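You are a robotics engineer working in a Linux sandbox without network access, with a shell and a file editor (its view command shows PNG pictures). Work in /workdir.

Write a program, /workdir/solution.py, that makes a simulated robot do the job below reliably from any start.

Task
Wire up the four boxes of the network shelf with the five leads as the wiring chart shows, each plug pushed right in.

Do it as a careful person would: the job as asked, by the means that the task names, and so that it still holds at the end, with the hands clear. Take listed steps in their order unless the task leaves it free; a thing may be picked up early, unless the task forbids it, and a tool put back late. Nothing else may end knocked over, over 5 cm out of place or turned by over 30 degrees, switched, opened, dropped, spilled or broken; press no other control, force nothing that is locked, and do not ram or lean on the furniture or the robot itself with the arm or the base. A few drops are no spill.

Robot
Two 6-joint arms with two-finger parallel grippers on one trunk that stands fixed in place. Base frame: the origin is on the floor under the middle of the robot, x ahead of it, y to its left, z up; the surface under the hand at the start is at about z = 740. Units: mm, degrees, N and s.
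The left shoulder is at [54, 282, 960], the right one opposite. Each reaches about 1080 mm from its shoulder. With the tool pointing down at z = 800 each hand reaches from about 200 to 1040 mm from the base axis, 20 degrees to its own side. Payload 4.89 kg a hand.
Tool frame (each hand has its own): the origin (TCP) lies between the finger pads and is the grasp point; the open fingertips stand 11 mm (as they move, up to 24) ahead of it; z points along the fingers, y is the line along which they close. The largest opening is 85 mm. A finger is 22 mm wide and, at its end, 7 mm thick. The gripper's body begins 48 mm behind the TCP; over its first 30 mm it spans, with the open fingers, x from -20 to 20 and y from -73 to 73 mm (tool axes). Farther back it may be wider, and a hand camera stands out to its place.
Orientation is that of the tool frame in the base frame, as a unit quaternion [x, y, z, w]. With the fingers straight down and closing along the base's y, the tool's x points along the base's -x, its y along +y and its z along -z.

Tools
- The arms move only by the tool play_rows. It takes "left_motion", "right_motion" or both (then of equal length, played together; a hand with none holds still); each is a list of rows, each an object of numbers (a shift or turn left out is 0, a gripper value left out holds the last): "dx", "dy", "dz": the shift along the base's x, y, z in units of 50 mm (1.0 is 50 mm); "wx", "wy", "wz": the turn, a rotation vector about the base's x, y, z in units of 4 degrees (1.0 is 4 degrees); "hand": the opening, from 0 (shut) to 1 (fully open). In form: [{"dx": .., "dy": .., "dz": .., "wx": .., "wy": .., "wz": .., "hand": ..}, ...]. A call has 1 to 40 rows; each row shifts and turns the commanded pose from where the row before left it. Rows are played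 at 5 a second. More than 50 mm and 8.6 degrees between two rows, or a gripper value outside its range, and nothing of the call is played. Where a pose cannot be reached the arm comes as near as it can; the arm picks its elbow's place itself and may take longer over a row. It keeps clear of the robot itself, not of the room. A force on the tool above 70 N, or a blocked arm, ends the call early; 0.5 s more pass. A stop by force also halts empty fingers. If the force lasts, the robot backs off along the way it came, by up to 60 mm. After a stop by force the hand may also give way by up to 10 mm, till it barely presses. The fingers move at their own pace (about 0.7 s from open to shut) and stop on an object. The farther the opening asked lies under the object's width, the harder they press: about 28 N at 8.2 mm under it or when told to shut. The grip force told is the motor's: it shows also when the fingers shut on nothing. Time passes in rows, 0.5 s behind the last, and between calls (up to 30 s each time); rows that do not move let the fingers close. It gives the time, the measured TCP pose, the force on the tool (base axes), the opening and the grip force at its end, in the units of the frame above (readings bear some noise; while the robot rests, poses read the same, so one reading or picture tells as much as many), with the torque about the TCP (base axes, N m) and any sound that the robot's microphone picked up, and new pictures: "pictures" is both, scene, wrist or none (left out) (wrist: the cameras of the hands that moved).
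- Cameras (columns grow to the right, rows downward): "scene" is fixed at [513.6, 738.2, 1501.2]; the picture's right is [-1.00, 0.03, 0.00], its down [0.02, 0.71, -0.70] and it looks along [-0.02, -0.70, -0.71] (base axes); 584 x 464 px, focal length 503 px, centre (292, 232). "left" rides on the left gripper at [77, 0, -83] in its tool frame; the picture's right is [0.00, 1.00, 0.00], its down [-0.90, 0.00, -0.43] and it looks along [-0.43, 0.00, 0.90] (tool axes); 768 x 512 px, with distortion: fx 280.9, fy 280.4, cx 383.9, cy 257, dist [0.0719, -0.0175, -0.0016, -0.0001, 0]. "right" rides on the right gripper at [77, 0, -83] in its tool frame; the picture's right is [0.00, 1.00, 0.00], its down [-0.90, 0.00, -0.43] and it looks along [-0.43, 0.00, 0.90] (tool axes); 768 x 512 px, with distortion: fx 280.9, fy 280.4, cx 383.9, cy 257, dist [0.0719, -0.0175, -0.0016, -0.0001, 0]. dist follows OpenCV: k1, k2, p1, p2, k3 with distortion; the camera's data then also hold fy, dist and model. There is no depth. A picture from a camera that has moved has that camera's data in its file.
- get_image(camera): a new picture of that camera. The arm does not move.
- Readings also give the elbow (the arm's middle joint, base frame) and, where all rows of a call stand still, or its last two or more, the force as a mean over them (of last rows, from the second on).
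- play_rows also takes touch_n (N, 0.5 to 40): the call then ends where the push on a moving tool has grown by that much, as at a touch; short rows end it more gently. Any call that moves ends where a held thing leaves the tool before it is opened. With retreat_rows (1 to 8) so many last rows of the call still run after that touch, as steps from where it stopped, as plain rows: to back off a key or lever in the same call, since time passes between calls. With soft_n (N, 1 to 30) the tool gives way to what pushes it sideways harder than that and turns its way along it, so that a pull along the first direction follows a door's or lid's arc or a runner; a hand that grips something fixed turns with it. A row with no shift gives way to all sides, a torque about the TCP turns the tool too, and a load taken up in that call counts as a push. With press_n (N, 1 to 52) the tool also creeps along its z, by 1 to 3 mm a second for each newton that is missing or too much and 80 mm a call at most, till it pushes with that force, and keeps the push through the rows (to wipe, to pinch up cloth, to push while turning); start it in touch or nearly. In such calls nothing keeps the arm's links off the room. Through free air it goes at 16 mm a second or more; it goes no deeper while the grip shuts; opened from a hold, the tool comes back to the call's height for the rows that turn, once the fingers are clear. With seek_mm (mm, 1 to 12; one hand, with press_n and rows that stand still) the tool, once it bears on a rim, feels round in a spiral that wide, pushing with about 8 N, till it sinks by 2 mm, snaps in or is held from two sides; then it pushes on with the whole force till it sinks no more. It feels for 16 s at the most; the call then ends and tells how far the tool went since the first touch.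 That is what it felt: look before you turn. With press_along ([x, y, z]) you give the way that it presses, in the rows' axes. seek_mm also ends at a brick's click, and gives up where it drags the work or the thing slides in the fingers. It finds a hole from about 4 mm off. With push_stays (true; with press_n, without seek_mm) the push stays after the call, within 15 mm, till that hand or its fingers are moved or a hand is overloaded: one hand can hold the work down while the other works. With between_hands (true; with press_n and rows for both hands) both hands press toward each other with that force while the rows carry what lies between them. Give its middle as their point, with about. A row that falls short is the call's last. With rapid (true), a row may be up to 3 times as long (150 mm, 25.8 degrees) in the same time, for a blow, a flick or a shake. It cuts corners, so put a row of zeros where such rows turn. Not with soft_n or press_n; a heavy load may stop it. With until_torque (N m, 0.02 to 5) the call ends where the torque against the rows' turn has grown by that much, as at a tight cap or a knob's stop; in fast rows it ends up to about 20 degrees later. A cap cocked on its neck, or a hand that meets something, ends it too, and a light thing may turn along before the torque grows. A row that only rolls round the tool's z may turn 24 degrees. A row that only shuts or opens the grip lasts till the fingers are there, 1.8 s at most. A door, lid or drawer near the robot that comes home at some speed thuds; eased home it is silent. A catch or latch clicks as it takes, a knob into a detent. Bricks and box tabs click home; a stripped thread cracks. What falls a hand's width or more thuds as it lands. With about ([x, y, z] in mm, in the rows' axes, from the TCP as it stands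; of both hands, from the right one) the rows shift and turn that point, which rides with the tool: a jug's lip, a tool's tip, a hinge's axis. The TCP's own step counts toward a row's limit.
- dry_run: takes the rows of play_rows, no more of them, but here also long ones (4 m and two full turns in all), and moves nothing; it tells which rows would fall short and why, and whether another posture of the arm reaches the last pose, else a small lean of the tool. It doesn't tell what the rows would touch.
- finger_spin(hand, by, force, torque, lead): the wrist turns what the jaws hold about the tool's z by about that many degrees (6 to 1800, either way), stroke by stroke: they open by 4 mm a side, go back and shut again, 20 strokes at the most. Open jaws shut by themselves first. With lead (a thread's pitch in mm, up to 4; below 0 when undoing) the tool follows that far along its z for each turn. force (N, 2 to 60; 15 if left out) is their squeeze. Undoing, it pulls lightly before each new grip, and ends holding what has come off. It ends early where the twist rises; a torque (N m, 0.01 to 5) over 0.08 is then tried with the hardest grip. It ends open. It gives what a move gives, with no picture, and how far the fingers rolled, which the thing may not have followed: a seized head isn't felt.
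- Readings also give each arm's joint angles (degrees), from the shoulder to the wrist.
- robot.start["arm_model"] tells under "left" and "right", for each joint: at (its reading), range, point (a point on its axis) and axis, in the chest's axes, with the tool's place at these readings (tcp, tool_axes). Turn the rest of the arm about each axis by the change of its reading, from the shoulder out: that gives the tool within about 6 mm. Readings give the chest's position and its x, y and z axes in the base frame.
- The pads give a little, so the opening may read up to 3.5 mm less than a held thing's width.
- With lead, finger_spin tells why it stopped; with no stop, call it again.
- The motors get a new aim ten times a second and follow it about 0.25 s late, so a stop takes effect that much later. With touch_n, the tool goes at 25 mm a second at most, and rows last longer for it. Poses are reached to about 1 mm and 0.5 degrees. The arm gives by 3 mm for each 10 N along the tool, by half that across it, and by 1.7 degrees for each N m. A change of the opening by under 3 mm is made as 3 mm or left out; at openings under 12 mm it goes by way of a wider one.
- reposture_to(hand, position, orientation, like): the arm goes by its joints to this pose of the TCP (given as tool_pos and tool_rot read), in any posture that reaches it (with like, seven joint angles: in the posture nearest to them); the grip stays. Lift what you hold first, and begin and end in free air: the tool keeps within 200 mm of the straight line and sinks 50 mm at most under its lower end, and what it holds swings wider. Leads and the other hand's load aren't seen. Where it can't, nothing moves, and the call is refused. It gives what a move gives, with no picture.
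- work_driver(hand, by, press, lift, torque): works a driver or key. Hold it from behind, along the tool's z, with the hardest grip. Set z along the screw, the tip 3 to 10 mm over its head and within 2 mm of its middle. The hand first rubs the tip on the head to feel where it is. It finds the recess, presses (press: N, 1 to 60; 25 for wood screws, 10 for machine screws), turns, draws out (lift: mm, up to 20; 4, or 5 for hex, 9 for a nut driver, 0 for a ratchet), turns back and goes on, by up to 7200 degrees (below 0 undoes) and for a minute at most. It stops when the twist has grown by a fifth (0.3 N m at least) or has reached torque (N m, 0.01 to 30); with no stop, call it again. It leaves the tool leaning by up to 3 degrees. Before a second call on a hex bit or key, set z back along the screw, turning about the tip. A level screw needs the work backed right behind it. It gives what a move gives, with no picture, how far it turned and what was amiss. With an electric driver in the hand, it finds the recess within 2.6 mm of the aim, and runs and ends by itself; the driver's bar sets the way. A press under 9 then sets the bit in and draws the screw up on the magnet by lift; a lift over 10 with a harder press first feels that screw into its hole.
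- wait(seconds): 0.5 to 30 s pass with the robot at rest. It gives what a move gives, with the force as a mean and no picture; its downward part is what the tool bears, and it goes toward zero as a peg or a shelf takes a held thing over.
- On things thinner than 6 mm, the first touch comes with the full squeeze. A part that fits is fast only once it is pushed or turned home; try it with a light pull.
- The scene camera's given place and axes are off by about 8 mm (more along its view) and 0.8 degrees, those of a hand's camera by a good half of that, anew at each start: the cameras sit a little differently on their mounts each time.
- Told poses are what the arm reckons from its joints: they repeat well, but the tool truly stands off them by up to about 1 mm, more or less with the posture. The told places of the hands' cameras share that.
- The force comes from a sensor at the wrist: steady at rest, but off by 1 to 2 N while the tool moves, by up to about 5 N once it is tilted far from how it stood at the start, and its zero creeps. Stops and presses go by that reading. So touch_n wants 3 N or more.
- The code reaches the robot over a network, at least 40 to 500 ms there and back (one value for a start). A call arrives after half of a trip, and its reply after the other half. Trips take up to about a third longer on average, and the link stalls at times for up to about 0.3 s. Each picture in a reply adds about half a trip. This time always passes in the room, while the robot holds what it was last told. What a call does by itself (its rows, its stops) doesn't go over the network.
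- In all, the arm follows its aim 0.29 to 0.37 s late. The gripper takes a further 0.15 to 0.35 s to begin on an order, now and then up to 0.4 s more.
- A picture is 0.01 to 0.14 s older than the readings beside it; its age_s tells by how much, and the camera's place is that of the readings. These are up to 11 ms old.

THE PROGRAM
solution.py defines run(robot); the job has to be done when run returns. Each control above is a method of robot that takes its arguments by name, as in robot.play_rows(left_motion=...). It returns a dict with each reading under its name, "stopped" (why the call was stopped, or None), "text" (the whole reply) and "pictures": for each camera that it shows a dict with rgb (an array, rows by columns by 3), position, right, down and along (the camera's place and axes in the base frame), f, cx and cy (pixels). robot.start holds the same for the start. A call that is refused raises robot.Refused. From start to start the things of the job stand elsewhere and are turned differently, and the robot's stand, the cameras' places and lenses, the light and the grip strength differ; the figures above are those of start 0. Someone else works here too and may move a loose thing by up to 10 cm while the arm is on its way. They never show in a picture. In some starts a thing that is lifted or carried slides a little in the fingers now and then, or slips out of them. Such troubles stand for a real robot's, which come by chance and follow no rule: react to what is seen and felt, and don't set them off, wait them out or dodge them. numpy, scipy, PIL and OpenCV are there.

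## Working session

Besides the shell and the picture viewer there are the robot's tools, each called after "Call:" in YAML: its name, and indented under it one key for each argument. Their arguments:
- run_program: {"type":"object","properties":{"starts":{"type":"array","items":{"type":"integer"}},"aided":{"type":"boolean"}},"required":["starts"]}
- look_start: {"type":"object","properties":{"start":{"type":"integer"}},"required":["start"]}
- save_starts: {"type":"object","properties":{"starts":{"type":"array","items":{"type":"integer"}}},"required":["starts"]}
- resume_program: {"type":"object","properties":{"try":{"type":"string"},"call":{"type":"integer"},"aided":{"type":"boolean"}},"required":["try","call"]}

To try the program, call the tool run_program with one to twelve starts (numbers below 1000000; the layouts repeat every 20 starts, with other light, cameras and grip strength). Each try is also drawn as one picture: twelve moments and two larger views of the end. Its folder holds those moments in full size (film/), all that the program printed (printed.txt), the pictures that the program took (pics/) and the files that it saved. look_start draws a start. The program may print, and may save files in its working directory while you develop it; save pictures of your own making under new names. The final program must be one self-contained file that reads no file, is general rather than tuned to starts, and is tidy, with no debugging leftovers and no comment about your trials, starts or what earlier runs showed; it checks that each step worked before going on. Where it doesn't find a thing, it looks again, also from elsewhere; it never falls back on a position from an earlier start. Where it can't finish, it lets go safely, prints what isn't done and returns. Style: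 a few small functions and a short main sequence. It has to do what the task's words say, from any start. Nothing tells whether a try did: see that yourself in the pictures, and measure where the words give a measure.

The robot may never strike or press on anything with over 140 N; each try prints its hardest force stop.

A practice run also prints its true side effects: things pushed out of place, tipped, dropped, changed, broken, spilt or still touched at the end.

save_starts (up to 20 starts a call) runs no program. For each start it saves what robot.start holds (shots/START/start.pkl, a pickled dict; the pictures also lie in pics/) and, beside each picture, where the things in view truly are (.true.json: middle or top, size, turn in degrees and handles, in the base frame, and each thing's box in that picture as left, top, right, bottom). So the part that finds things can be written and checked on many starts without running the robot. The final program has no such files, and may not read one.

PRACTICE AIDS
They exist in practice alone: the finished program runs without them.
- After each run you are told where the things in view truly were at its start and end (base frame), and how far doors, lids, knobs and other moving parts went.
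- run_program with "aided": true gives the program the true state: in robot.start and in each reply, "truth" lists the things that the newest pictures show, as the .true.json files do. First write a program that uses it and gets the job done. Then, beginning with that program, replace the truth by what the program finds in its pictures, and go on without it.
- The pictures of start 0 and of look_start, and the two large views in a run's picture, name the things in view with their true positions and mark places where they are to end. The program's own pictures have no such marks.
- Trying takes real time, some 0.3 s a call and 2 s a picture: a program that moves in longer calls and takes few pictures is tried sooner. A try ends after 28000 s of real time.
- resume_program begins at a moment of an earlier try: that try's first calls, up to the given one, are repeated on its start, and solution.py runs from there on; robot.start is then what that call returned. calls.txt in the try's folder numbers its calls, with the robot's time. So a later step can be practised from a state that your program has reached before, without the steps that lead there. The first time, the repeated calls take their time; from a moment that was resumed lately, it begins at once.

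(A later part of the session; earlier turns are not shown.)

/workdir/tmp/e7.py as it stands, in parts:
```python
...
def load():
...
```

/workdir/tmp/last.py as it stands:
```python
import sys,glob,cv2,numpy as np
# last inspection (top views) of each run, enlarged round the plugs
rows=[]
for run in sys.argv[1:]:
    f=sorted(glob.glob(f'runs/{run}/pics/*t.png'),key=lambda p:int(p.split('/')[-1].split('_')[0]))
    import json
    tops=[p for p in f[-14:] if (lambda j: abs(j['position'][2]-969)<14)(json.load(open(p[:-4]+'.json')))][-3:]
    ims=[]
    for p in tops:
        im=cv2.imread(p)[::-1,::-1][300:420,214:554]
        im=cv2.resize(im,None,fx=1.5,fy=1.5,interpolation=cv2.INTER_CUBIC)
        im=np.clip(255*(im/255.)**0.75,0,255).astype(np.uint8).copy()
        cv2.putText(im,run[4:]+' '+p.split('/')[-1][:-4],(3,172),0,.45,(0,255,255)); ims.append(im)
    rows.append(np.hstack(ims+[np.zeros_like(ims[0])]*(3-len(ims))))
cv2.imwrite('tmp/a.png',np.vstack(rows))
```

Call:
run_program:
  starts: [40,41,42,43,44,45,46,47,48,49]
  aided: false

```text
start 40: the program ran to its end; ended at 579 s after 286 calls; force stops 0; side effects: none; picture: runs/020_start40/film.png
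truly, at the start (base frame, mm): blue network lead middle [454.0, 170.0, 750.0]; blue network plug middle [559.0, 206.0, 754.0], turned -90.0 degrees; blue network plug middle [559.0, 134.0, 754.0], turned -90.0 degrees; yellow network lead middle [454.0, 310.0, 750.0]; yellow network plug middle [559.0, 346.0, 754.0], turned -90.0 degrees; yellow network plug middle [559.0, 274.0, 754.0], turned -90.0 degrees; green audio lead middle [454.0, 29.0, 750.0]; green audio plug middle [560.0, 66.0, 753.0], turned -90.0 degrees; green audio plug middle [560.0, -6.0, 753.0], turned -90.0 degrees; red video lead middle [454.0, -250.0, 750.0]; red video plug middle [557.0, -214.0, 753.0], turned -90.0 degrees; red video plug middle [557.0, -286.0, 753.0], turned -90.0 degrees; white usb lead middle [454.0, -111.0, 750.0]; white usb plug middle [557.0, -74.0, 752.0], turned -90.0 degrees; white usb plug middle [557.0, -146.0, 752.0], turned -90.0 degrees; network shelf middle [675.0, 30.0, 798.0], turned -90.0 degrees
truly, at the end (base frame, mm): blue network lead middle [509.0, 205.0, 766.0]; blue network plug middle [610.0, 273.0, 784.0], turned -90.0 degrees; blue network plug middle [611.0, 145.0, 784.0], turned -90.0 degrees; yellow network lead middle [511.0, 134.0, 768.0]; yellow network plug middle [611.0, 213.0, 784.0], turned -90.0 degrees; yellow network plug middle [611.0, 54.0, 784.0], turned -90.0 degrees; green audio lead middle [529.0, -78.0, 777.0]; green audio plug middle [612.0, -179.0, 784.0], turned -90.0 degrees; green audio plug middle [611.0, 19.0, 784.0], turned -89.0 degrees; red video lead middle [524.0, -134.0, 772.0]; red video plug middle [609.0, -16.0, 784.0], turned -89.0 degrees; red video plug middle [609.0, -250.0, 784.0], turned -90.0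 degrees; white usb lead middle [513.0, -130.0, 766.0]; white usb plug middle [609.0, -52.0, 784.0], turned -90.0 degrees; white usb plug middle [609.0, -214.0, 784.0], turned -90.0 degrees; teal t-shirt middle [758.0, 623.0, 784.0], its own corners (two of the hem, then the upper outer ends) [[750.0, 717.0, 743.0], [777.0, 613.0, 742.0], [629.0, 704.0, 752.0], [817.0, 692.0, 741.0]], the middle of its top edge [726.0, 513.0, 744.0], 12% lying open
All ten plugs are home.

start 41: the program ran to its end; ended at 555 s after 286 calls; force stops 0; side effects: none; picture: runs/020_start41/film.png
truly, at the start (base frame, mm): blue network lead middle [404.0, 121.0, 750.0]; blue network plug middle [511.0, 156.0, 754.0], turned -91.0 degrees; blue network plug middle [510.0, 84.0, 754.0], turned -91.0 degrees; yellow network lead middle [406.0, 261.0, 750.0]; yellow network plug middle [512.0, 296.0, 754.0], turned -91.0 degrees; yellow network plug middle [511.0, 224.0, 754.0], turned -91.0 degrees; green audio lead middle [403.0, -19.0, 750.0]; green audio plug middle [509.0, 16.0, 753.0], turned -91.0 degrees; green audio plug middle [508.0, -56.0, 753.0], turned -91.0 degrees; red video lead middle [399.0, -298.0, 750.0]; red video plug middle [503.0, -264.0, 753.0], turned -91.0 degrees; red video plug middle [502.0, -336.0, 753.0], turned -91.0 degrees; white usb lead middle [401.0, -159.0, 750.0]; white usb plug middle [505.0, -124.0, 752.0], turned -91.0 degrees; white usb plug middle [504.0, -196.0, 752.0], turned -91.0 degrees; network shelf middle [624.0, -21.0, 798.0], turned -91.0 degrees
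truly, at the end (base frame, mm): blue network lead middle [461.0, 155.0, 766.0]; blue network plug middle [564.0, 222.0, 784.0], turned -90.0 degrees; blue network plug middle [562.0, 94.0, 784.0], turned -91.0 degrees; yellow network lead middle [463.0, 84.0, 768.0]; yellow network plug middle [563.0, 162.0, 784.0], turned -90.0 degrees; yellow network plug middle [562.0, 3.0, 784.0], turned -91.0 degrees; green audio lead middle [479.0, -128.0, 777.0]; green audio plug middle [560.0, -230.0, 784.0], turned -91.0 degrees; green audio plug middle [562.0, -32.0, 784.0], turned -90.0 degrees; red video lead middle [484.0, -182.0, 775.0]; red video plug middle [557.0, -301.0, 784.0], turned -92.0 degrees; red video plug middle [559.0, -67.0, 784.0], turned -90.0 degrees; white usb lead middle [462.0, -181.0, 765.0]; white usb plug middle [559.0, -103.0, 784.0], turned -90.0 degrees; white usb plug middle [557.0, -265.0, 784.0], turned -91.0 degrees; teal t-shirt middle [708.0, 573.0, 784.0], its own corners (two of the hem, then the upper outer ends) [[700.0, 667.0, 743.0], [727.0, 563.0, 742.0], [579.0, 654.0, 752.0], [767.0, 642.0, 741.0]], the middle of its top edge [676.0, 463.0, 744.0], 12% lying open
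All ten plugs are home.

start 42: the program ran to its end; ended at 542 s after 319 calls; force stops 0; side effects: none; picture: runs/020_start42/film.png
truly, at the start (base frame, mm): blue network lead middle [552.0, 125.0, 750.0]; blue network plug middle [659.0, 159.0, 754.0], turned -91.0 degrees; blue network plug middle [658.0, 87.0, 754.0], turned -91.0 degrees; yellow network lead middle [554.0, 265.0, 750.0]; yellow network plug middle [661.0, 299.0, 754.0], turned -91.0 degrees; yellow network plug middle [660.0, 227.0, 754.0], turned -91.0 degrees; green audio lead middle [550.0, -16.0, 750.0]; green audio plug middle [657.0, 19.0, 753.0], turned -91.0 degrees; green audio plug middle [656.0, -53.0, 753.0], turned -91.0 degrees; red video lead middle [546.0, -295.0, 750.0]; red video plug middle [651.0, -261.0, 753.0], turned -91.0 degrees; red video plug middle [650.0, -333.0, 753.0], turned -91.0 degrees; white usb lead middle [548.0, -156.0, 750.0]; white usb plug middle [653.0, -121.0, 752.0], turned -91.0 degrees; white usb plug middle [652.0, -193.0, 752.0], turned -91.0 degrees; black project board middle [647.0, -17.0, 751.0], turned -91.0 degrees
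truly, at the end (base frame, mm): blue network lead middle [613.0, 161.0, 766.0]; blue network plug middle [716.0, 226.0, 784.0], turned -91.0 degrees; blue network plug middle [713.0, 98.0, 784.0], turned -91.0 degrees; yellow network lead middle [614.0, 90.0, 767.0]; yellow network plug middle [715.0, 166.0, 783.0], turned -91.0 degrees; yellow network plug middle [711.0, 7.0, 784.0], turned -91.0 degrees; green audio lead middle [627.0, -123.0, 777.0]; green audio plug middle [707.0, -226.0, 784.0], turned -92.0 degrees; green audio plug middle [711.0, -28.0, 784.0], turned -91.0 degrees; red video lead middle [620.0, -179.0, 772.0]; red video plug middle [708.0, -63.0, 784.0], turned -91.0 degrees; red video plug middle [703.0, -297.0, 784.0], turned -92.0 degrees; white usb lead middle [609.0, -176.0, 766.0]; white usb plug middle [707.0, -99.0, 784.0], turned -91.0 degrees; white usb plug middle [704.0, -261.0, 784.0], turned -91.0 degrees
All ten plugs are home.

start 43: the program ran to its end; ended at 534 s after 289 calls; force stops 0; side effects: none; picture: runs/020_start43/film.png
truly, at the start (base frame, mm): blue network lead middle [554.0, 170.0, 750.0]; blue network plug middle [659.0, 206.0, 754.0], turned -90.0 degrees; blue network plug middle [659.0, 134.0, 754.0], turned -90.0 degrees; yellow network lead middle [554.0, 310.0, 750.0]; yellow network plug middle [659.0, 346.0, 754.0], turned -90.0 degrees; yellow network plug middle [659.0, 274.0, 754.0], turned -90.0 degrees; green audio lead middle [554.0, 29.0, 750.0]; green audio plug middle [660.0, 66.0, 753.0], turned -90.0 degrees; green audio plug middle [660.0, -6.0, 753.0], turned -90.0 degrees; red video lead middle [554.0, -250.0, 750.0]; red video plug middle [657.0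, -214.0, 753.0], turned -90.0 degrees; red video plug middle [657.0, -286.0, 753.0], turned -90.0 degrees; white usb lead middle [554.0, -111.0, 750.0]; white usb plug middle [657.0, -74.0, 752.0], turned -90.0 degrees; white usb plug middle [657.0, -146.0, 752.0], turned -90.0 degrees; black project board middle [650.0, 30.0, 751.0], turned -90.0 degrees
truly, at the end (base frame, mm): blue network lead middle [609.0, 205.0, 766.0]; blue network plug middle [711.0, 273.0, 784.0], turned -90.0 degrees; blue network plug middle [711.0, 144.0, 784.0], turned -90.0 degrees; yellow network lead middle [612.0, 133.0, 768.0]; yellow network plug middle [711.0, 213.0, 784.0], turned -90.0 degrees; yellow network plug middle [712.0, 54.0, 784.0], turned -90.0 degrees; green audio lead middle [630.0, -78.0, 777.0]; green audio plug middle [713.0, -179.0, 784.0], turned -90.0 degrees; green audio plug middle [712.0, 18.0, 784.0], turned -89.0 degrees; red video lead middle [625.0, -135.0, 772.0]; red video plug middle [710.0, -17.0, 784.0], turned -89.0 degrees; red video plug middle [711.0, -250.0, 784.0], turned -90.0 degrees; white usb lead middle [614.0, -131.0, 766.0]; white usb plug middle [710.0, -53.0, 784.0], turned -90.0 degrees; white usb plug middle [711.0, -215.0, 784.0], turned -90.0 degrees
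All ten plugs are home.

start 44: the program ran to its end; ended at 585 s after 287 calls; force stops 0; side effects: none; picture: runs/020_start44/film.png
truly, at the start (base frame, mm): blue network lead middle [454.0, 20.0, 750.0]; blue network plug middle [559.0, 56.0, 754.0], turned -90.0 degrees; blue network plug middle [559.0, -16.0, 754.0], turned -90.0 degrees; yellow network lead middle [454.0, 160.0, 750.0]; yellow network plug middle [559.0, 196.0, 754.0], turned -90.0 degrees; yellow network plug middle [559.0, 124.0, 754.0], turned -90.0 degrees; green audio lead middle [454.0, -120.0, 750.0]; green audio plug middle [560.0, -84.0, 753.0], turned -90.0 degrees; green audio plug middle [560.0, -156.0, 753.0], turned -90.0 degrees; red video lead middle [454.0, -400.0, 750.0]; red video plug middle [558.0, -364.0, 753.0], turned -90.0 degrees; red video plug middle [558.0, -436.0, 753.0], turned -90.0 degrees; white usb lead middle [454.0, -260.0, 750.0]; white usb plug middle [558.0, -224.0, 752.0], turned -90.0 degrees; white usb plug middle [558.0, -296.0, 752.0], turned -90.0 degrees; network shelf middle [675.0, -120.0, 798.0], turned -90.0 degrees
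truly, at the end (base frame, mm): blue network lead middle [509.0, 55.0, 765.0]; blue network plug middle [610.0, 123.0, 784.0], turned -90.0 degrees; blue network plug middle [611.0, -5.0, 784.0], turned -90.0 degrees; yellow network lead middle [511.0, -16.0, 768.0]; yellow network plug middle [611.0, 63.0, 784.0], turned -90.0 degrees; yellow network plug middle [611.0, -96.0, 784.0], turned -90.0 degrees; green audio lead middle [529.0, -228.0, 777.0]; green audio plug middle [612.0, -329.0, 784.0], turned -91.0 degrees; green audio plug middle [612.0, -131.0, 784.0], turned -89.0 degrees; red video lead middle [525.0, -283.0, 772.0]; red video plug middle [609.0, -166.0, 784.0], turned -90.0 degrees; red video plug middle [610.0, -400.0, 784.0], turned -90.0 degrees; white usb lead middle [514.0, -280.0, 766.0]; white usb plug middle [610.0, -202.0, 784.0], turned -90.0 degrees; white usb plug middle [610.0, -364.0, 784.0], turned -90.0 degrees; teal t-shirt middle [757.0, 474.0, 784.0], its own corners (two of the hem, then the upper outer ends) [[749.0, 567.0, 743.0], [776.0, 463.0, 742.0], [629.0, 554.0, 752.0], [817.0, 542.0, 741.0]], the middle of its top edge [726.0, 363.0, 744.0], 12% lying open
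All ten plugs are home.

start 45: the program ran to its end; ended at 536 s after 284 calls; force stops 0; side effects: none; picture: runs/020_start45/film.png
truly, at the start (base frame, mm): blue network lead middle [599.0, 167.0, 750.0]; blue network plug middle [705.0, 205.0, 754.0], turned -89.0 degrees; blue network plug middle [706.0, 133.0, 754.0], turned -89.0 degrees; yellow network lead middle [598.0, 307.0, 750.0]; yellow network plug middle [703.0, 345.0, 754.0], turned -89.0 degrees; yellow network plug middle [704.0, 273.0, 754.0], turned -89.0 degrees; green audio lead middle [602.0, 27.0, 750.0]; green audio plug middle [707.0, 65.0, 753.0], turned -89.0 degrees; green audio plug middle [708.0, -7.0, 753.0], turned -89.0 degrees; red video lead middle [605.0, -253.0, 750.0]; red video plug middle [709.0, -215.0, 753.0], turned -89.0 degrees; red video plug middle [710.0, -287.0, 753.0], turned -89.0 degrees; white usb lead middle [604.0, -113.0, 750.0]; white usb plug middle [707.0, -75.0, 752.0], turned -89.0 degrees; white usb plug middle [708.0, -147.0, 752.0], turned -89.0 degrees; black project board middle [698.0, 28.0, 751.0], turned -89.0 degrees
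truly, at the end (base frame, mm): blue network lead middle [656.0, 202.0, 766.0]; blue network plug middle [756.0, 272.0, 784.0], turned -89.0 degrees; blue network plug middle [758.0, 144.0, 784.0], turned -89.0 degrees; yellow network lead middle [659.0, 131.0, 768.0]; yellow network plug middle [757.0, 212.0, 784.0], turned -89.0 degrees; yellow network plug middle [760.0, 53.0, 784.0], turned -89.0 degrees; green audio lead middle [680.0, -81.0, 777.0]; green audio plug middle [765.0, -180.0, 784.0], turned -89.0 degrees; green audio plug middle [761.0, 18.0, 784.0], turned -88.0 degrees; red video lead middle [676.0, -136.0, 772.0]; red video plug middle [760.0, -17.0, 784.0], turned -89.0 degrees; red video plug middle [764.0, -251.0, 784.0], turned -89.0 degrees; white usb lead middle [665.0, -133.0, 766.0]; white usb plug middle [760.0, -53.0, 784.0], turned -89.0 degrees; white usb plug middle [763.0, -215.0, 784.0], turned -89.0 degrees
All ten plugs are home.

start 46: the program ran to its end; ended at 558 s after 323 calls; force stops 0; side effects: none; picture: runs/020_start46/film.png
truly, at the start (base frame, mm): blue network lead middle [404.0, 120.0, 750.0]; blue network plug middle [509.0, 156.0, 754.0], turned -90.0 degrees; blue network plug middle [509.0, 84.0, 754.0], turned -90.0 degrees; yellow network lead middle [404.0, 260.0, 750.0]; yellow network plug middle [509.0, 296.0, 754.0], turned -90.0 degrees; yellow network plug middle [509.0, 224.0, 754.0], turned -90.0 degrees; green audio lead middle [404.0, -21.0, 750.0]; green audio plug middle [510.0, 16.0, 753.0], turned -90.0 degrees; green audio plug middle [510.0, -56.0, 753.0], turned -90.0 degrees; red video lead middle [404.0, -300.0, 750.0]; red video plug middle [507.0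, -264.0, 753.0], turned -90.0 degrees; red video plug middle [507.0, -336.0, 753.0], turned -90.0 degrees; white usb lead middle [404.0, -161.0, 750.0]; white usb plug middle [507.0, -124.0, 752.0], turned -90.0 degrees; white usb plug middle [507.0, -196.0, 752.0], turned -90.0 degrees; network shelf middle [625.0, -20.0, 798.0], turned -90.0 degrees
truly, at the end (base frame, mm): blue network lead middle [461.0, 156.0, 766.0]; blue network plug middle [563.0, 223.0, 784.0], turned -90.0 degrees; blue network plug middle [563.0, 95.0, 784.0], turned -90.0 degrees; yellow network lead middle [463.0, 84.0, 768.0]; yellow network plug middle [563.0, 163.0, 784.0], turned -90.0 degrees; yellow network plug middle [563.0, 4.0, 784.0], turned -90.0 degrees; green audio lead middle [480.0, -128.0, 777.0]; green audio plug middle [563.0, -229.0, 784.0], turned -91.0 degrees; green audio plug middle [563.0, -31.0, 784.0], turned -89.0 degrees; red video lead middle [475.0, -183.0, 772.0]; red video plug middle [560.0, -66.0, 784.0], turned -89.0 degrees; red video plug middle [560.0, -300.0, 784.0], turned -91.0 degrees; white usb lead middle [464.0, -180.0, 766.0]; white usb plug middle [561.0, -102.0, 784.0], turned -90.0 degrees; white usb plug middle [561.0, -264.0, 784.0], turned -90.0 degrees; teal t-shirt middle [708.0, 573.0, 784.0], its own corners (two of the hem, then the upper outer ends) [[700.0, 667.0, 743.0], [727.0, 563.0, 742.0], [579.0, 654.0, 752.0], [767.0, 642.0, 741.0]], the middle of its top edge [676.0, 463.0, 744.0], 12% lying open
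All ten plugs are home.

start 47: the program ran to its end; ended at 669 s after 318 calls; force stops 0; side effects: none; picture: runs/020_start47/film.png
truly, at the start (base frame, mm): blue network lead middle [554.0, 120.0, 750.0]; blue network plug middle [659.0, 156.0, 754.0], turned -90.0 degrees; blue network plug middle [659.0, 84.0, 754.0], turned -90.0 degrees; yellow network lead middle [554.0, 260.0, 750.0]; yellow network plug middle [659.0, 296.0, 754.0], turned -90.0 degrees; yellow network plug middle [659.0, 224.0, 754.0], turned -90.0 degrees; green audio lead middle [554.0, -21.0, 750.0]; green audio plug middle [660.0, 16.0, 753.0], turned -90.0 degrees; green audio plug middle [660.0, -56.0, 753.0], turned -90.0 degrees; red video lead middle [554.0, -300.0, 750.0]; red video plug middle [657.0, -264.0, 753.0], turned -90.0 degrees; red video plug middle [657.0, -336.0, 753.0], turned -90.0 degrees; white usb lead middle [554.0, -161.0, 750.0]; white usb plug middle [657.0, -124.0, 752.0], turned -90.0 degrees; white usb plug middle [657.0, -196.0, 752.0], turned -90.0 degrees; black project board middle [650.0, -20.0, 751.0], turned -90.0 degrees
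truly, at the end (base frame, mm): blue network lead middle [610.0, 155.0, 766.0]; blue network plug middle [712.0, 223.0, 784.0], turned -90.0 degrees; blue network plug middle [712.0, 95.0, 784.0], turned -90.0 degrees; yellow network lead middle [613.0, 84.0, 768.0]; yellow network plug middle [712.0, 163.0, 784.0], turned -90.0 degrees; yellow network plug middle [712.0, 4.0, 784.0], turned -90.0 degrees; green audio lead middle [631.0, -129.0, 777.0]; green audio plug middle [714.0, -229.0, 784.0], turned -90.0 degrees; green audio plug middle [713.0, -32.0, 784.0], turned -89.0 degrees; red video lead middle [626.0, -185.0, 772.0]; red video plug middle [711.0, -67.0, 784.0], turned -89.0 degrees; red video plug middle [712.0, -300.0, 784.0], turned -90.0 degrees; white usb lead middle [615.0, -181.0, 766.0]; white usb plug middle [711.0, -103.0, 784.0], turned -90.0 degrees; white usb plug middle [712.0, -265.0, 784.0], turned -90.0 degrees
All ten plugs are home.

start 48: the program ran to its end; ended at 528 s after 287 calls; force stops 0; side effects: none; picture: runs/020_start48/film.png
truly, at the start (base frame, mm): blue network lead middle [554.0, 170.0, 750.0]; blue network plug middle [659.0, 206.0, 754.0], turned -90.0 degrees; blue network plug middle [659.0, 134.0, 754.0], turned -90.0 degrees; yellow network lead middle [554.0, 310.0, 750.0]; yellow network plug middle [659.0, 346.0, 754.0], turned -90.0 degrees; yellow network plug middle [659.0, 274.0, 754.0], turned -90.0 degrees; green audio lead middle [554.0, 29.0, 750.0]; green audio plug middle [660.0, 66.0, 753.0], turned -90.0 degrees; green audio plug middle [660.0, -6.0, 753.0], turned -90.0 degrees; red video lead middle [554.0, -250.0, 750.0]; red video plug middle [657.0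, -214.0, 753.0], turned -90.0 degrees; red video plug middle [657.0, -286.0, 753.0], turned -90.0 degrees; white usb lead middle [554.0, -111.0, 750.0]; white usb plug middle [657.0, -74.0, 752.0], turned -90.0 degrees; white usb plug middle [657.0, -146.0, 752.0], turned -90.0 degrees; black project board middle [650.0, 30.0, 751.0], turned -90.0 degrees
truly, at the end (base frame, mm): blue network lead middle [610.0, 204.0, 766.0]; blue network plug middle [711.0, 272.0, 784.0], turned -90.0 degrees; blue network plug middle [712.0, 144.0, 784.0], turned -90.0 degrees; yellow network lead middle [613.0, 133.0, 768.0]; yellow network plug middle [712.0, 212.0, 784.0], turned -89.0 degrees; yellow network plug middle [713.0, 53.0, 784.0], turned -90.0 degrees; green audio lead middle [631.0, -79.0, 777.0]; green audio plug middle [715.0, -179.0, 784.0], turned -90.0 degrees; green audio plug middle [713.0, 18.0, 784.0], turned -89.0 degrees; red video lead middle [638.0, -133.0, 775.0]; red video plug middle [711.0, -16.0, 784.0], turned -89.0 degrees; white usb lead middle [616.0, -131.0, 765.0]; white usb plug middle [711.0, -52.0, 784.0], turned -90.0 degrees
All ten plugs are home.

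start 49: the program ran to its end; ended at 720 s after 371 calls; force stops 0; side effects: none; picture: runs/020_start49/film.png
truly, at the start (base frame, mm): blue network lead middle [465.0, 167.0, 750.0]; blue network plug middle [570.0, 204.0, 754.0], turned -90.0 degrees; blue network plug middle [571.0, 132.0, 754.0], turned -90.0 degrees; yellow network lead middle [464.0, 307.0, 750.0]; yellow network plug middle [570.0, 344.0, 754.0], turned -90.0 degrees; yellow network plug middle [570.0, 272.0, 754.0], turned -90.0 degrees; green audio lead middle [465.0, 27.0, 750.0]; green audio plug middle [572.0, 64.0, 753.0], turned -90.0 degrees; green audio plug middle [572.0, -8.0, 753.0], turned -90.0 degrees; red video lead middle [467.0, -252.0, 750.0]; red video plug middle [570.0, -216.0, 753.0], turned -90.0 degrees; red video plug middle [571.0, -288.0, 753.0], turned -90.0 degrees; white usb lead middle [466.0, -113.0, 750.0]; white usb plug middle [570.0, -76.0, 752.0], turned -90.0 degrees; white usb plug middle [570.0, -148.0, 752.0], turned -90.0 degrees; black project board middle [562.0, 28.0, 751.0], turned -90.0 degrees
truly, at the end (base frame, mm): blue network lead middle [540.0, 193.0, 767.0]; blue network plug middle [622.0, 142.0, 784.0], turned -90.0 degrees; blue network plug middle [621.0, 270.0, 784.0], turned -89.0 degrees; yellow network lead middle [543.0, 141.0, 771.0]; yellow network plug middle [623.0, 52.0, 784.0], turned -90.0 degrees; yellow network plug middle [622.0, 210.0, 784.0], turned -89.0 degrees; green audio lead middle [541.0, -80.0, 777.0]; green audio plug middle [626.0, -181.0, 784.0], turned -90.0 degrees; green audio plug middle [624.0, 17.0, 784.0], turned -89.0 degrees; red video lead middle [538.0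, -136.0, 772.0]; red video plug middle [622.0, -18.0, 784.0], turned -89.0 degrees; red video plug middle [624.0, -252.0, 784.0], turned -90.0 degrees; white usb lead middle [527.0, -133.0, 766.0]; white usb plug middle [622.0, -54.0, 784.0], turned -89.0 degrees; white usb plug middle [624.0, -216.0, 784.0], turned -90.0 degrees; teal t-shirt middle [758.0, 623.0, 784.0], its own corners (two of the hem, then the upper outer ends) [[750.0, 717.0, 743.0], [777.0, 613.0, 742.0], [629.0, 704.0, 752.0], [817.0, 692.0, 741.0]], the middle of its top edge [726.0, 513.0, 744.0], 12% lying open
All ten plugs are home.
```

```bash
cd /workdir && python tmp/last.py 020_start40 020_start41 020_start42 020_start43 020_start44 && cp tmp/a.png tmp/f1.png && python tmp/last.py 020_start45 020_start46 020_start47 020_start48 020_start49 && cp tmp/a.png tmp/f2.png; head -30 runs/020_start49/calls.txt; cat tmp/sheet.py
```

```text
1 2.4 s play_rows
2 4.9 s play_rows
3 5.2 s get_image
4 7.6 s play_rows
5 7.8 s get_image
6 11.0 s play_rows
7 11.3 s get_image
8 14.2 s play_rows
9 16.3 s play_rows
10 16.6 s get_image
11 19.9 s play_rows
12 20.1 s get_image
13 22.5 s play_rows
14 22.8 s get_image
15 25.1 s play_rows
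16 25.4 s get_image
17 27.9 s play_rows
18 28.1 s get_image
19 30.3 s play_rows
20 30.6 s get_image
21 32.8 s play_rows
22 34.7 s play_rows
23 34.9 s get_image
24 41.3 s play_rows
25 43.4 s play_rows
26 43.7 s get_image
27 45.2 s play_rows
28 47.1 s play_rows
29 50.9 s play_rows
30 51.2 s get_image
import sys,glob,cv2,numpy as np
cols=int(sys.argv[1]); ims=[]
for a in sys.argv[2:]:
    run,ns=a.split(':')
    for n in ns.split(','):
        full=n.endswith('f'); n=n.rstrip('f')
        p=glob.glob(f'runs/{run}/pics/{int(n):03d}_*t.png')[0]
        im=cv2.imread(p)[::-1,::-1]
        im=cv2.resize(im,(384,256),interpolation=cv2.INTER_AREA) if full else cv2.resize(im[150:321,256:512],(384,256),interpolation=cv2.INTER_CUBIC)
        im=np.clip(255*(im/255.)**0.7,0,255).astype(np.uint8).copy()
        cv2.putText(im,run[4:]+' '+n,(3,14),0,.45,(0,255,255)); ims.append(im)
ims+=[np.zeros_like(ims[0])]*(-len(ims)%cols)
cv2.imwrite('tmp/a.png',np.vstack([np.hstack(ims[i:i+cols]) for i in range(0,len(ims),cols)]))
```

View /workdir/tmp/f1.png

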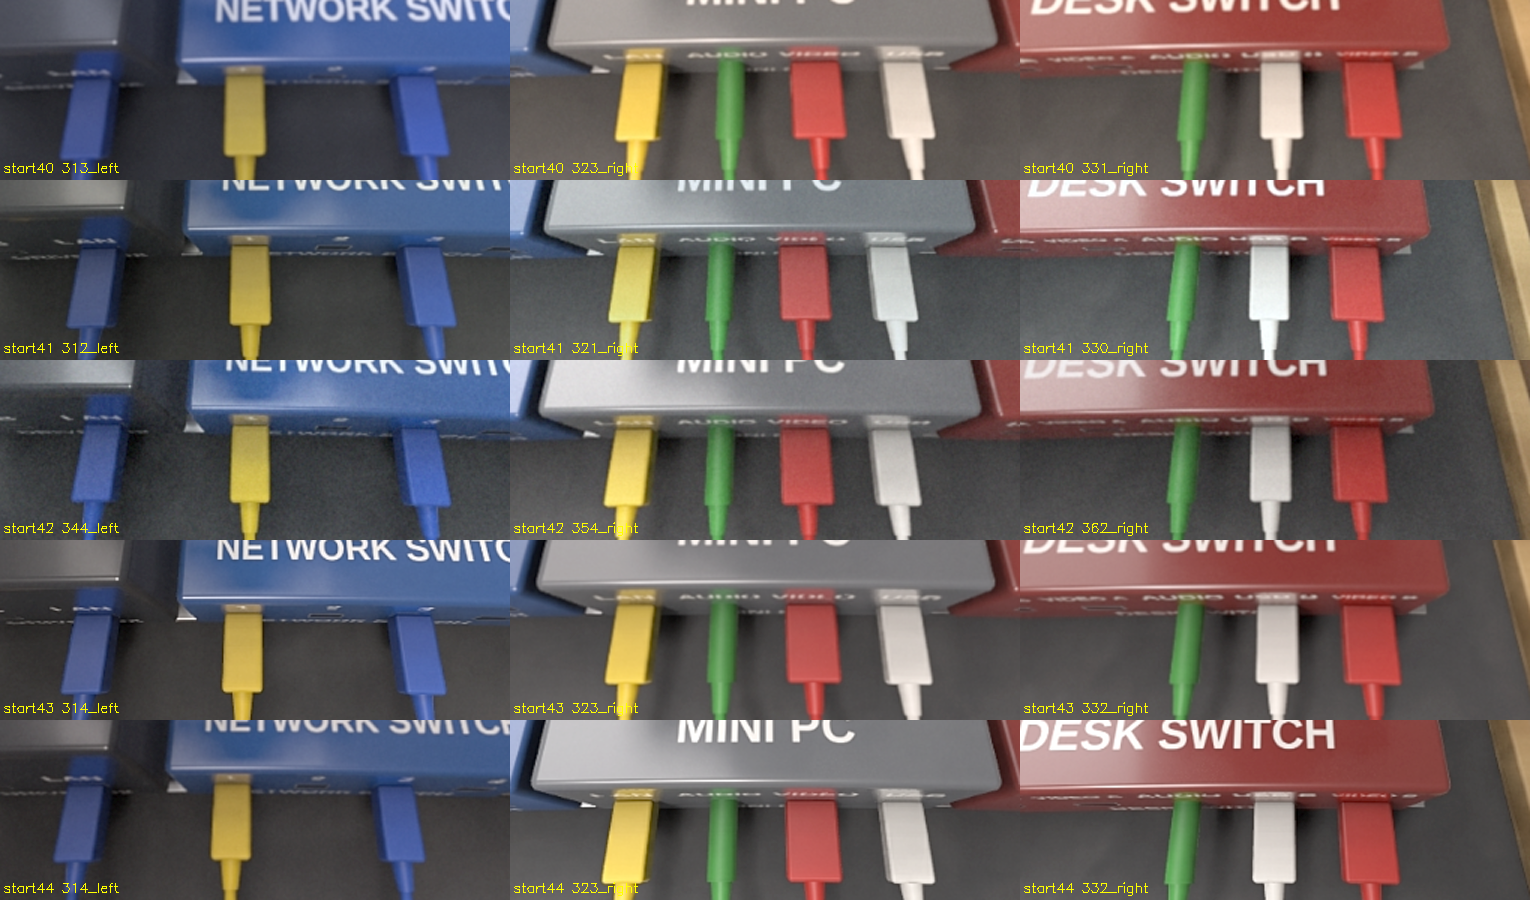

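View /workdir/tmp/f2.png

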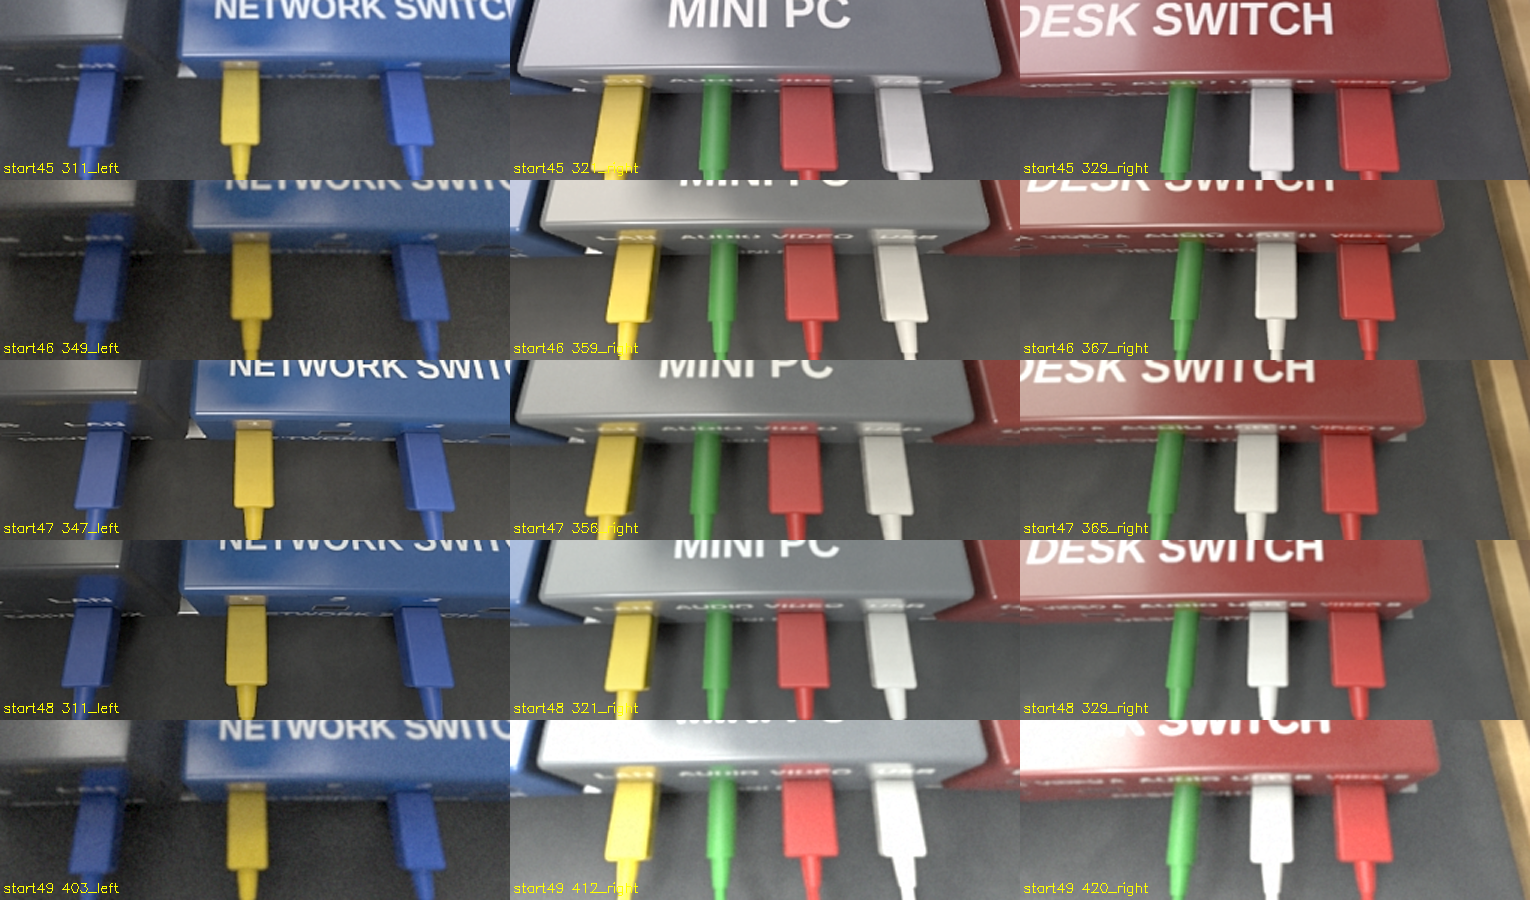

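View /workdir/runs/020_start49/film.png

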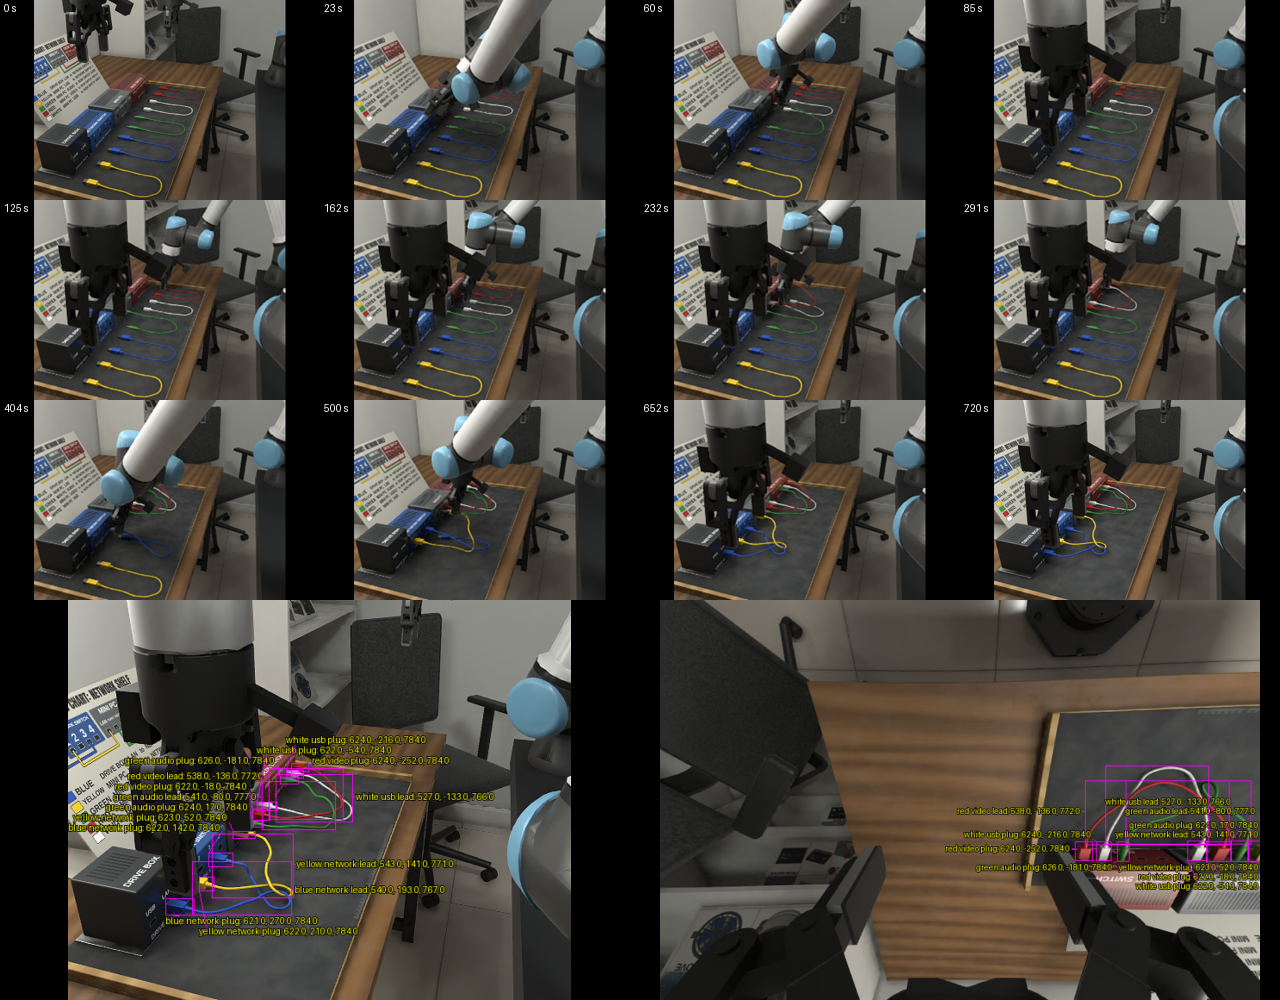

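```bash
cd /workdir && cat > tmp/seq.py <<'E'
import sys,glob,json,numpy as np
for run in sys.argv[1:]:
    f=sorted(glob.glob(f'runs/{run}/pics/*t.json'),key=lambda p:int(p.split('/')[-1].split('_')[0]))
    out=[]
    for p in f:
        j=json.load(open(p)); n=p.split('/')[-1][:-5].split('_'); z=j['position'][2]
        out.append(f"{int(n[0])}{n[1][0]}:{j['position'][1]:.0f}/{z:.0f}")
    print(run,' '.join(out[9:]),'\n')
E
python tmp/seq.py 020_start43 020_start42 020_start46 020_start47 020_start49; for s in 40 41 42 43 44 45 46 47 48 49; do echo $s $(grep -c get_image runs/020_start$s/calls.txt); done; grep -v "play_rows$\|get_image$" runs/020_start4*/calls.txt | head
```

```text
020_start43 22l:142/876 24l:142/882 28l:61/1034 34r:-80/880 36r:-23/873 39r:-84/884 41r:-143/874 43r:-82/882 46r:-83/889 51r:-252/880 56r:-287/889 65r:-251/876 75r:-0/1035 81l:19/879 86l:-7/887 94l:20/873 105l:59/1034 110r:-52/881 115r:-74/889 123r:-53/876 133r:-2/1036 136r:-17/881 141r:-206/888 149r:-17/875 158r:-2/1036 161r:-216/880 166r:-144/890 174r:-215/876 183r:-2/1035 186r:-181/880 191r:75/889 199r:-181/874 207r:-2/1036 212l:146/878 216l:133/888 224l:145/872 234l:60/1033 237l:53/879 241l:272/888 249l:54/872 259l:60/1034 262l:272/880 267l:209/888 274l:273/873 283l:60/1033 286l:212/879 290l:246/888 298l:212/873 308l:210/878 311l:209/880 314l:210/969 318r:-1/881 320r:-1/880 323r:0/971 326r:-216/880 328r:-216/880 332r:-216/970 

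020_start42 21l:95/878 24l:94/886 27l:16/1036 33r:-126/881 35r:-67/868 38r:-127/878 40r:-187/867 42r:-127/877 45r:-127/884 50r:-29/881 55r:-53/890 64r:-27/875 74r:-47/1035 78r:-297/881 83r:-333/890 91r:-297/877 102r:-47/1036 106r:-98/881 111r:-119/890 119r:-98/877 130r:-46/1035 133r:-63/881 138r:-250/889 147r:-63/876 157r:-47/1036 160r:-261/881 165r:-190/890 173r:-262/876 181r:-47/1036 185r:-226/882 189r:26/890 198r:-227/874 206r:-48/1036 211l:101/881 215l:86/889 223l:100/874 233l:16/1035 236l:9/879 240l:226/888 248l:8/873 257l:15/1035 260l:228/880 264l:164/889 272l:229/874 281l:15/1034 284l:168/880 288l:201/890 296l:168/874 300l:168/885 305l:168/888 310l:169/885 314l:169/874 318l:169/885 323l:169/884 329l:168/885 339l:166/880 341l:167/881 344l:166/970 349r:-47/880 351r:-45/882 354r:-47/970 357r:-260/881 359r:-260/880 362r:-263/971 

020_start46 22l:92/878 24l:91/884 28l:10/1034 33r:-129/881 36r:-72/872 38r:-131/882 40r:-192/871 43r:-132/882 45r:-131/887 50r:-32/880 55r:-58/889 64r:-33/875 75r:-52/1035 79r:-301/880 84r:-336/889 92r:-301/876 102r:-51/1035 106r:-103/881 111r:-126/889 119r:-104/876 128r:-52/1035 132r:-68/881 136r:-255/889 145r:-68/875 154r:-53/1035 157r:-266/881 162r:-194/889 170r:-266/876 178r:-51/1035 181r:-231/880 186r:24/889 194r:-232/875 203r:-52/1036 207l:96/880 212l:81/889 219l:94/873 224l:96/873 233l:10/1035 237l:4/880 241l:220/889 249l:4/873 258l:10/1034 262l:224/879 266l:157/889 274l:223/874 282l:11/1034 285l:164/880 290l:197/888 297l:164/873 308l:162/880 310l:162/879 313l:162/969 318r:-51/882 320r:-50/880 323r:-50/970 326r:-265/880 328r:-266/880 331r:-265/971 344l:161/880 346l:162/880 349l:162/969 353r:-49/880 355r:-50/882 359r:-49/970 362r:-265/880 364r:-264/880 367r:-264/970 

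020_start47 23l:88/876 25l:89/880 29l:10/1034 35r:-130/880 37r:-66/872 40r:-126/882 42r:-187/873 45r:-126/881 47r:-127/887 52r:-32/881 58r:-57/890 67r:-32/876 79r:-51/1036 83r:-300/881 88r:-337/890 97r:-301/876 106r:-50/1035 110r:-104/881 115r:-125/890 123r:-104/877 132r:-52/1036 136r:-68/881 140r:-254/890 149r:-66/876 158r:-52/1037 161r:-266/881 166r:-194/890 174r:-265/875 183r:-52/1035 186r:-230/881 191r:24/890 199r:-231/875 207r:-52/1036 212l:97/880 216l:81/888 224l:96/873 233l:10/1034 236l:4/879 241l:222/889 249l:4/872 258l:9/1034 261l:223/879 266l:160/888 273l:223/873 282l:9/1034 285l:163/879 290l:198/889 297l:163/872 306l:161/879 308l:161/879 311l:162/969 324r:-51/881 326r:-51/881 329r:-50/970 332r:-266/881 334r:-266/882 337r:-267/971 342l:161/880 344l:160/879 347l:161/969 351r:-50/881 353r:-51/882 356r:-51/971 359r:-266/881 362r:-266/882 365r:-266/971 

020_start49 23l:132/875 25l:132/880 29l:55/1035 33l:14/881 38l:-11/889 47l:15/874 58l:55/1034 64r:-84/880 66r:-22/873 69r:-82/883 71r:-142/874 74r:-81/883 76r:-82/888 81r:-250/880 86r:-286/889 95r:-250/876 104r:-0/1036 108r:-53/880 113r:-75/890 121r:-54/876 130r:-1/1035 133r:-1/1016 135r:29/1086 139r:-18/880 143r:-204/889 152r:-17/876 161r:-2/1036 163r:-1/1016 165r:28/1085 169r:-215/880 173r:-145/889 181r:-216/877 190r:-2/1036 194r:-179/880 198r:74/889 206r:-181/875 215r:-2/1036 217r:-1/1015 219r:28/1086 224l:141/880 228l:198/888 236l:141/873 240l:139/871 245l:139/872 254l:54/1034 258l:208/880 262l:265/889 270l:208/874 278l:53/1035 281l:48/880 286l:320/889 294l:49/874 303l:53/1034 306l:267/880 311l:84/889 327l:54/1035 330l:267/881 333l:168/960 335l:68/959 338l:60/889 346l:267/873 357l:205/880 359l:204/880 362l:206/970 368l:138/874 380r:-1/880 382r:0/880 385r:1/970 388r:-215/881 390r:-215/880 393r:-215/971 397l:206/880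 399l:205/880 403l:206/969 407r:-1/881 409r:-1/880 412r:1/970 415r:-216/880 417r:-216/882 420r:-214/970 

40 64
41 64
42 71
43 64
44 64
45 64
46 74
47 73
48 64
49 87
```

```bash
cd /workdir && python tmp/sheet.py 4 020_start42:288,296,300,305,310,314,318,323,329 020_start46:219,224,323,331 020_start47:311 020_start49:228,236 && cp tmp/a.png tmp/f1.png && python tmp/sheet.py 4 020_start49:130f,215f,240,245,254f,303f,311f,327f,333f,338,346,362f,368,403f && cp tmp/a.png tmp/f2.png; sed -n '255,275p' runs/020_start49/calls.txt; ls runs/020_start49/pics | sed -n '1,8p'; ls runs/020_start46/pics | grep png | sed -n '52,75p' | tr '\n' ' '
```

```text
255 513.0 s play_rows
256 514.7 s play_rows
257 515.9 s play_rows
258 518.2 s play_rows
259 518.5 s get_image
260 521.6 s play_rows
261 523.7 s play_rows
262 524.0 s get_image
263 525.4 s play_rows
264 527.7 s play_rows
265 531.6 s play_rows
266 531.8 s get_image
267 534.4 s play_rows
268 536.5 s play_rows
269 542.4 s play_rows
270 544.3 s play_rows
271 545.9 s play_rows
272 548.0 s play_rows
273 549.5 s play_rows
274 550.8 s play_rows
275 552.2 s play_rows
000_left.json
000_left.png
000_right.json
000_right.png
000_scene.json
000_scene.png
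003_left.json
003_left.png
258_left.png 262_left.png 266_left.png 274_left.png 282_left.png 285_left.png 290_left.png 297_left.png 308_left.png 310_left.png 313_left.png 318_right.png 320_right.png 323_right.png 326_right.png 328_right.png 331_right.png 344_left.png 346_left.png 349_left.png 353_right.png 355_right.png 359_right.png 362_right.png 
```

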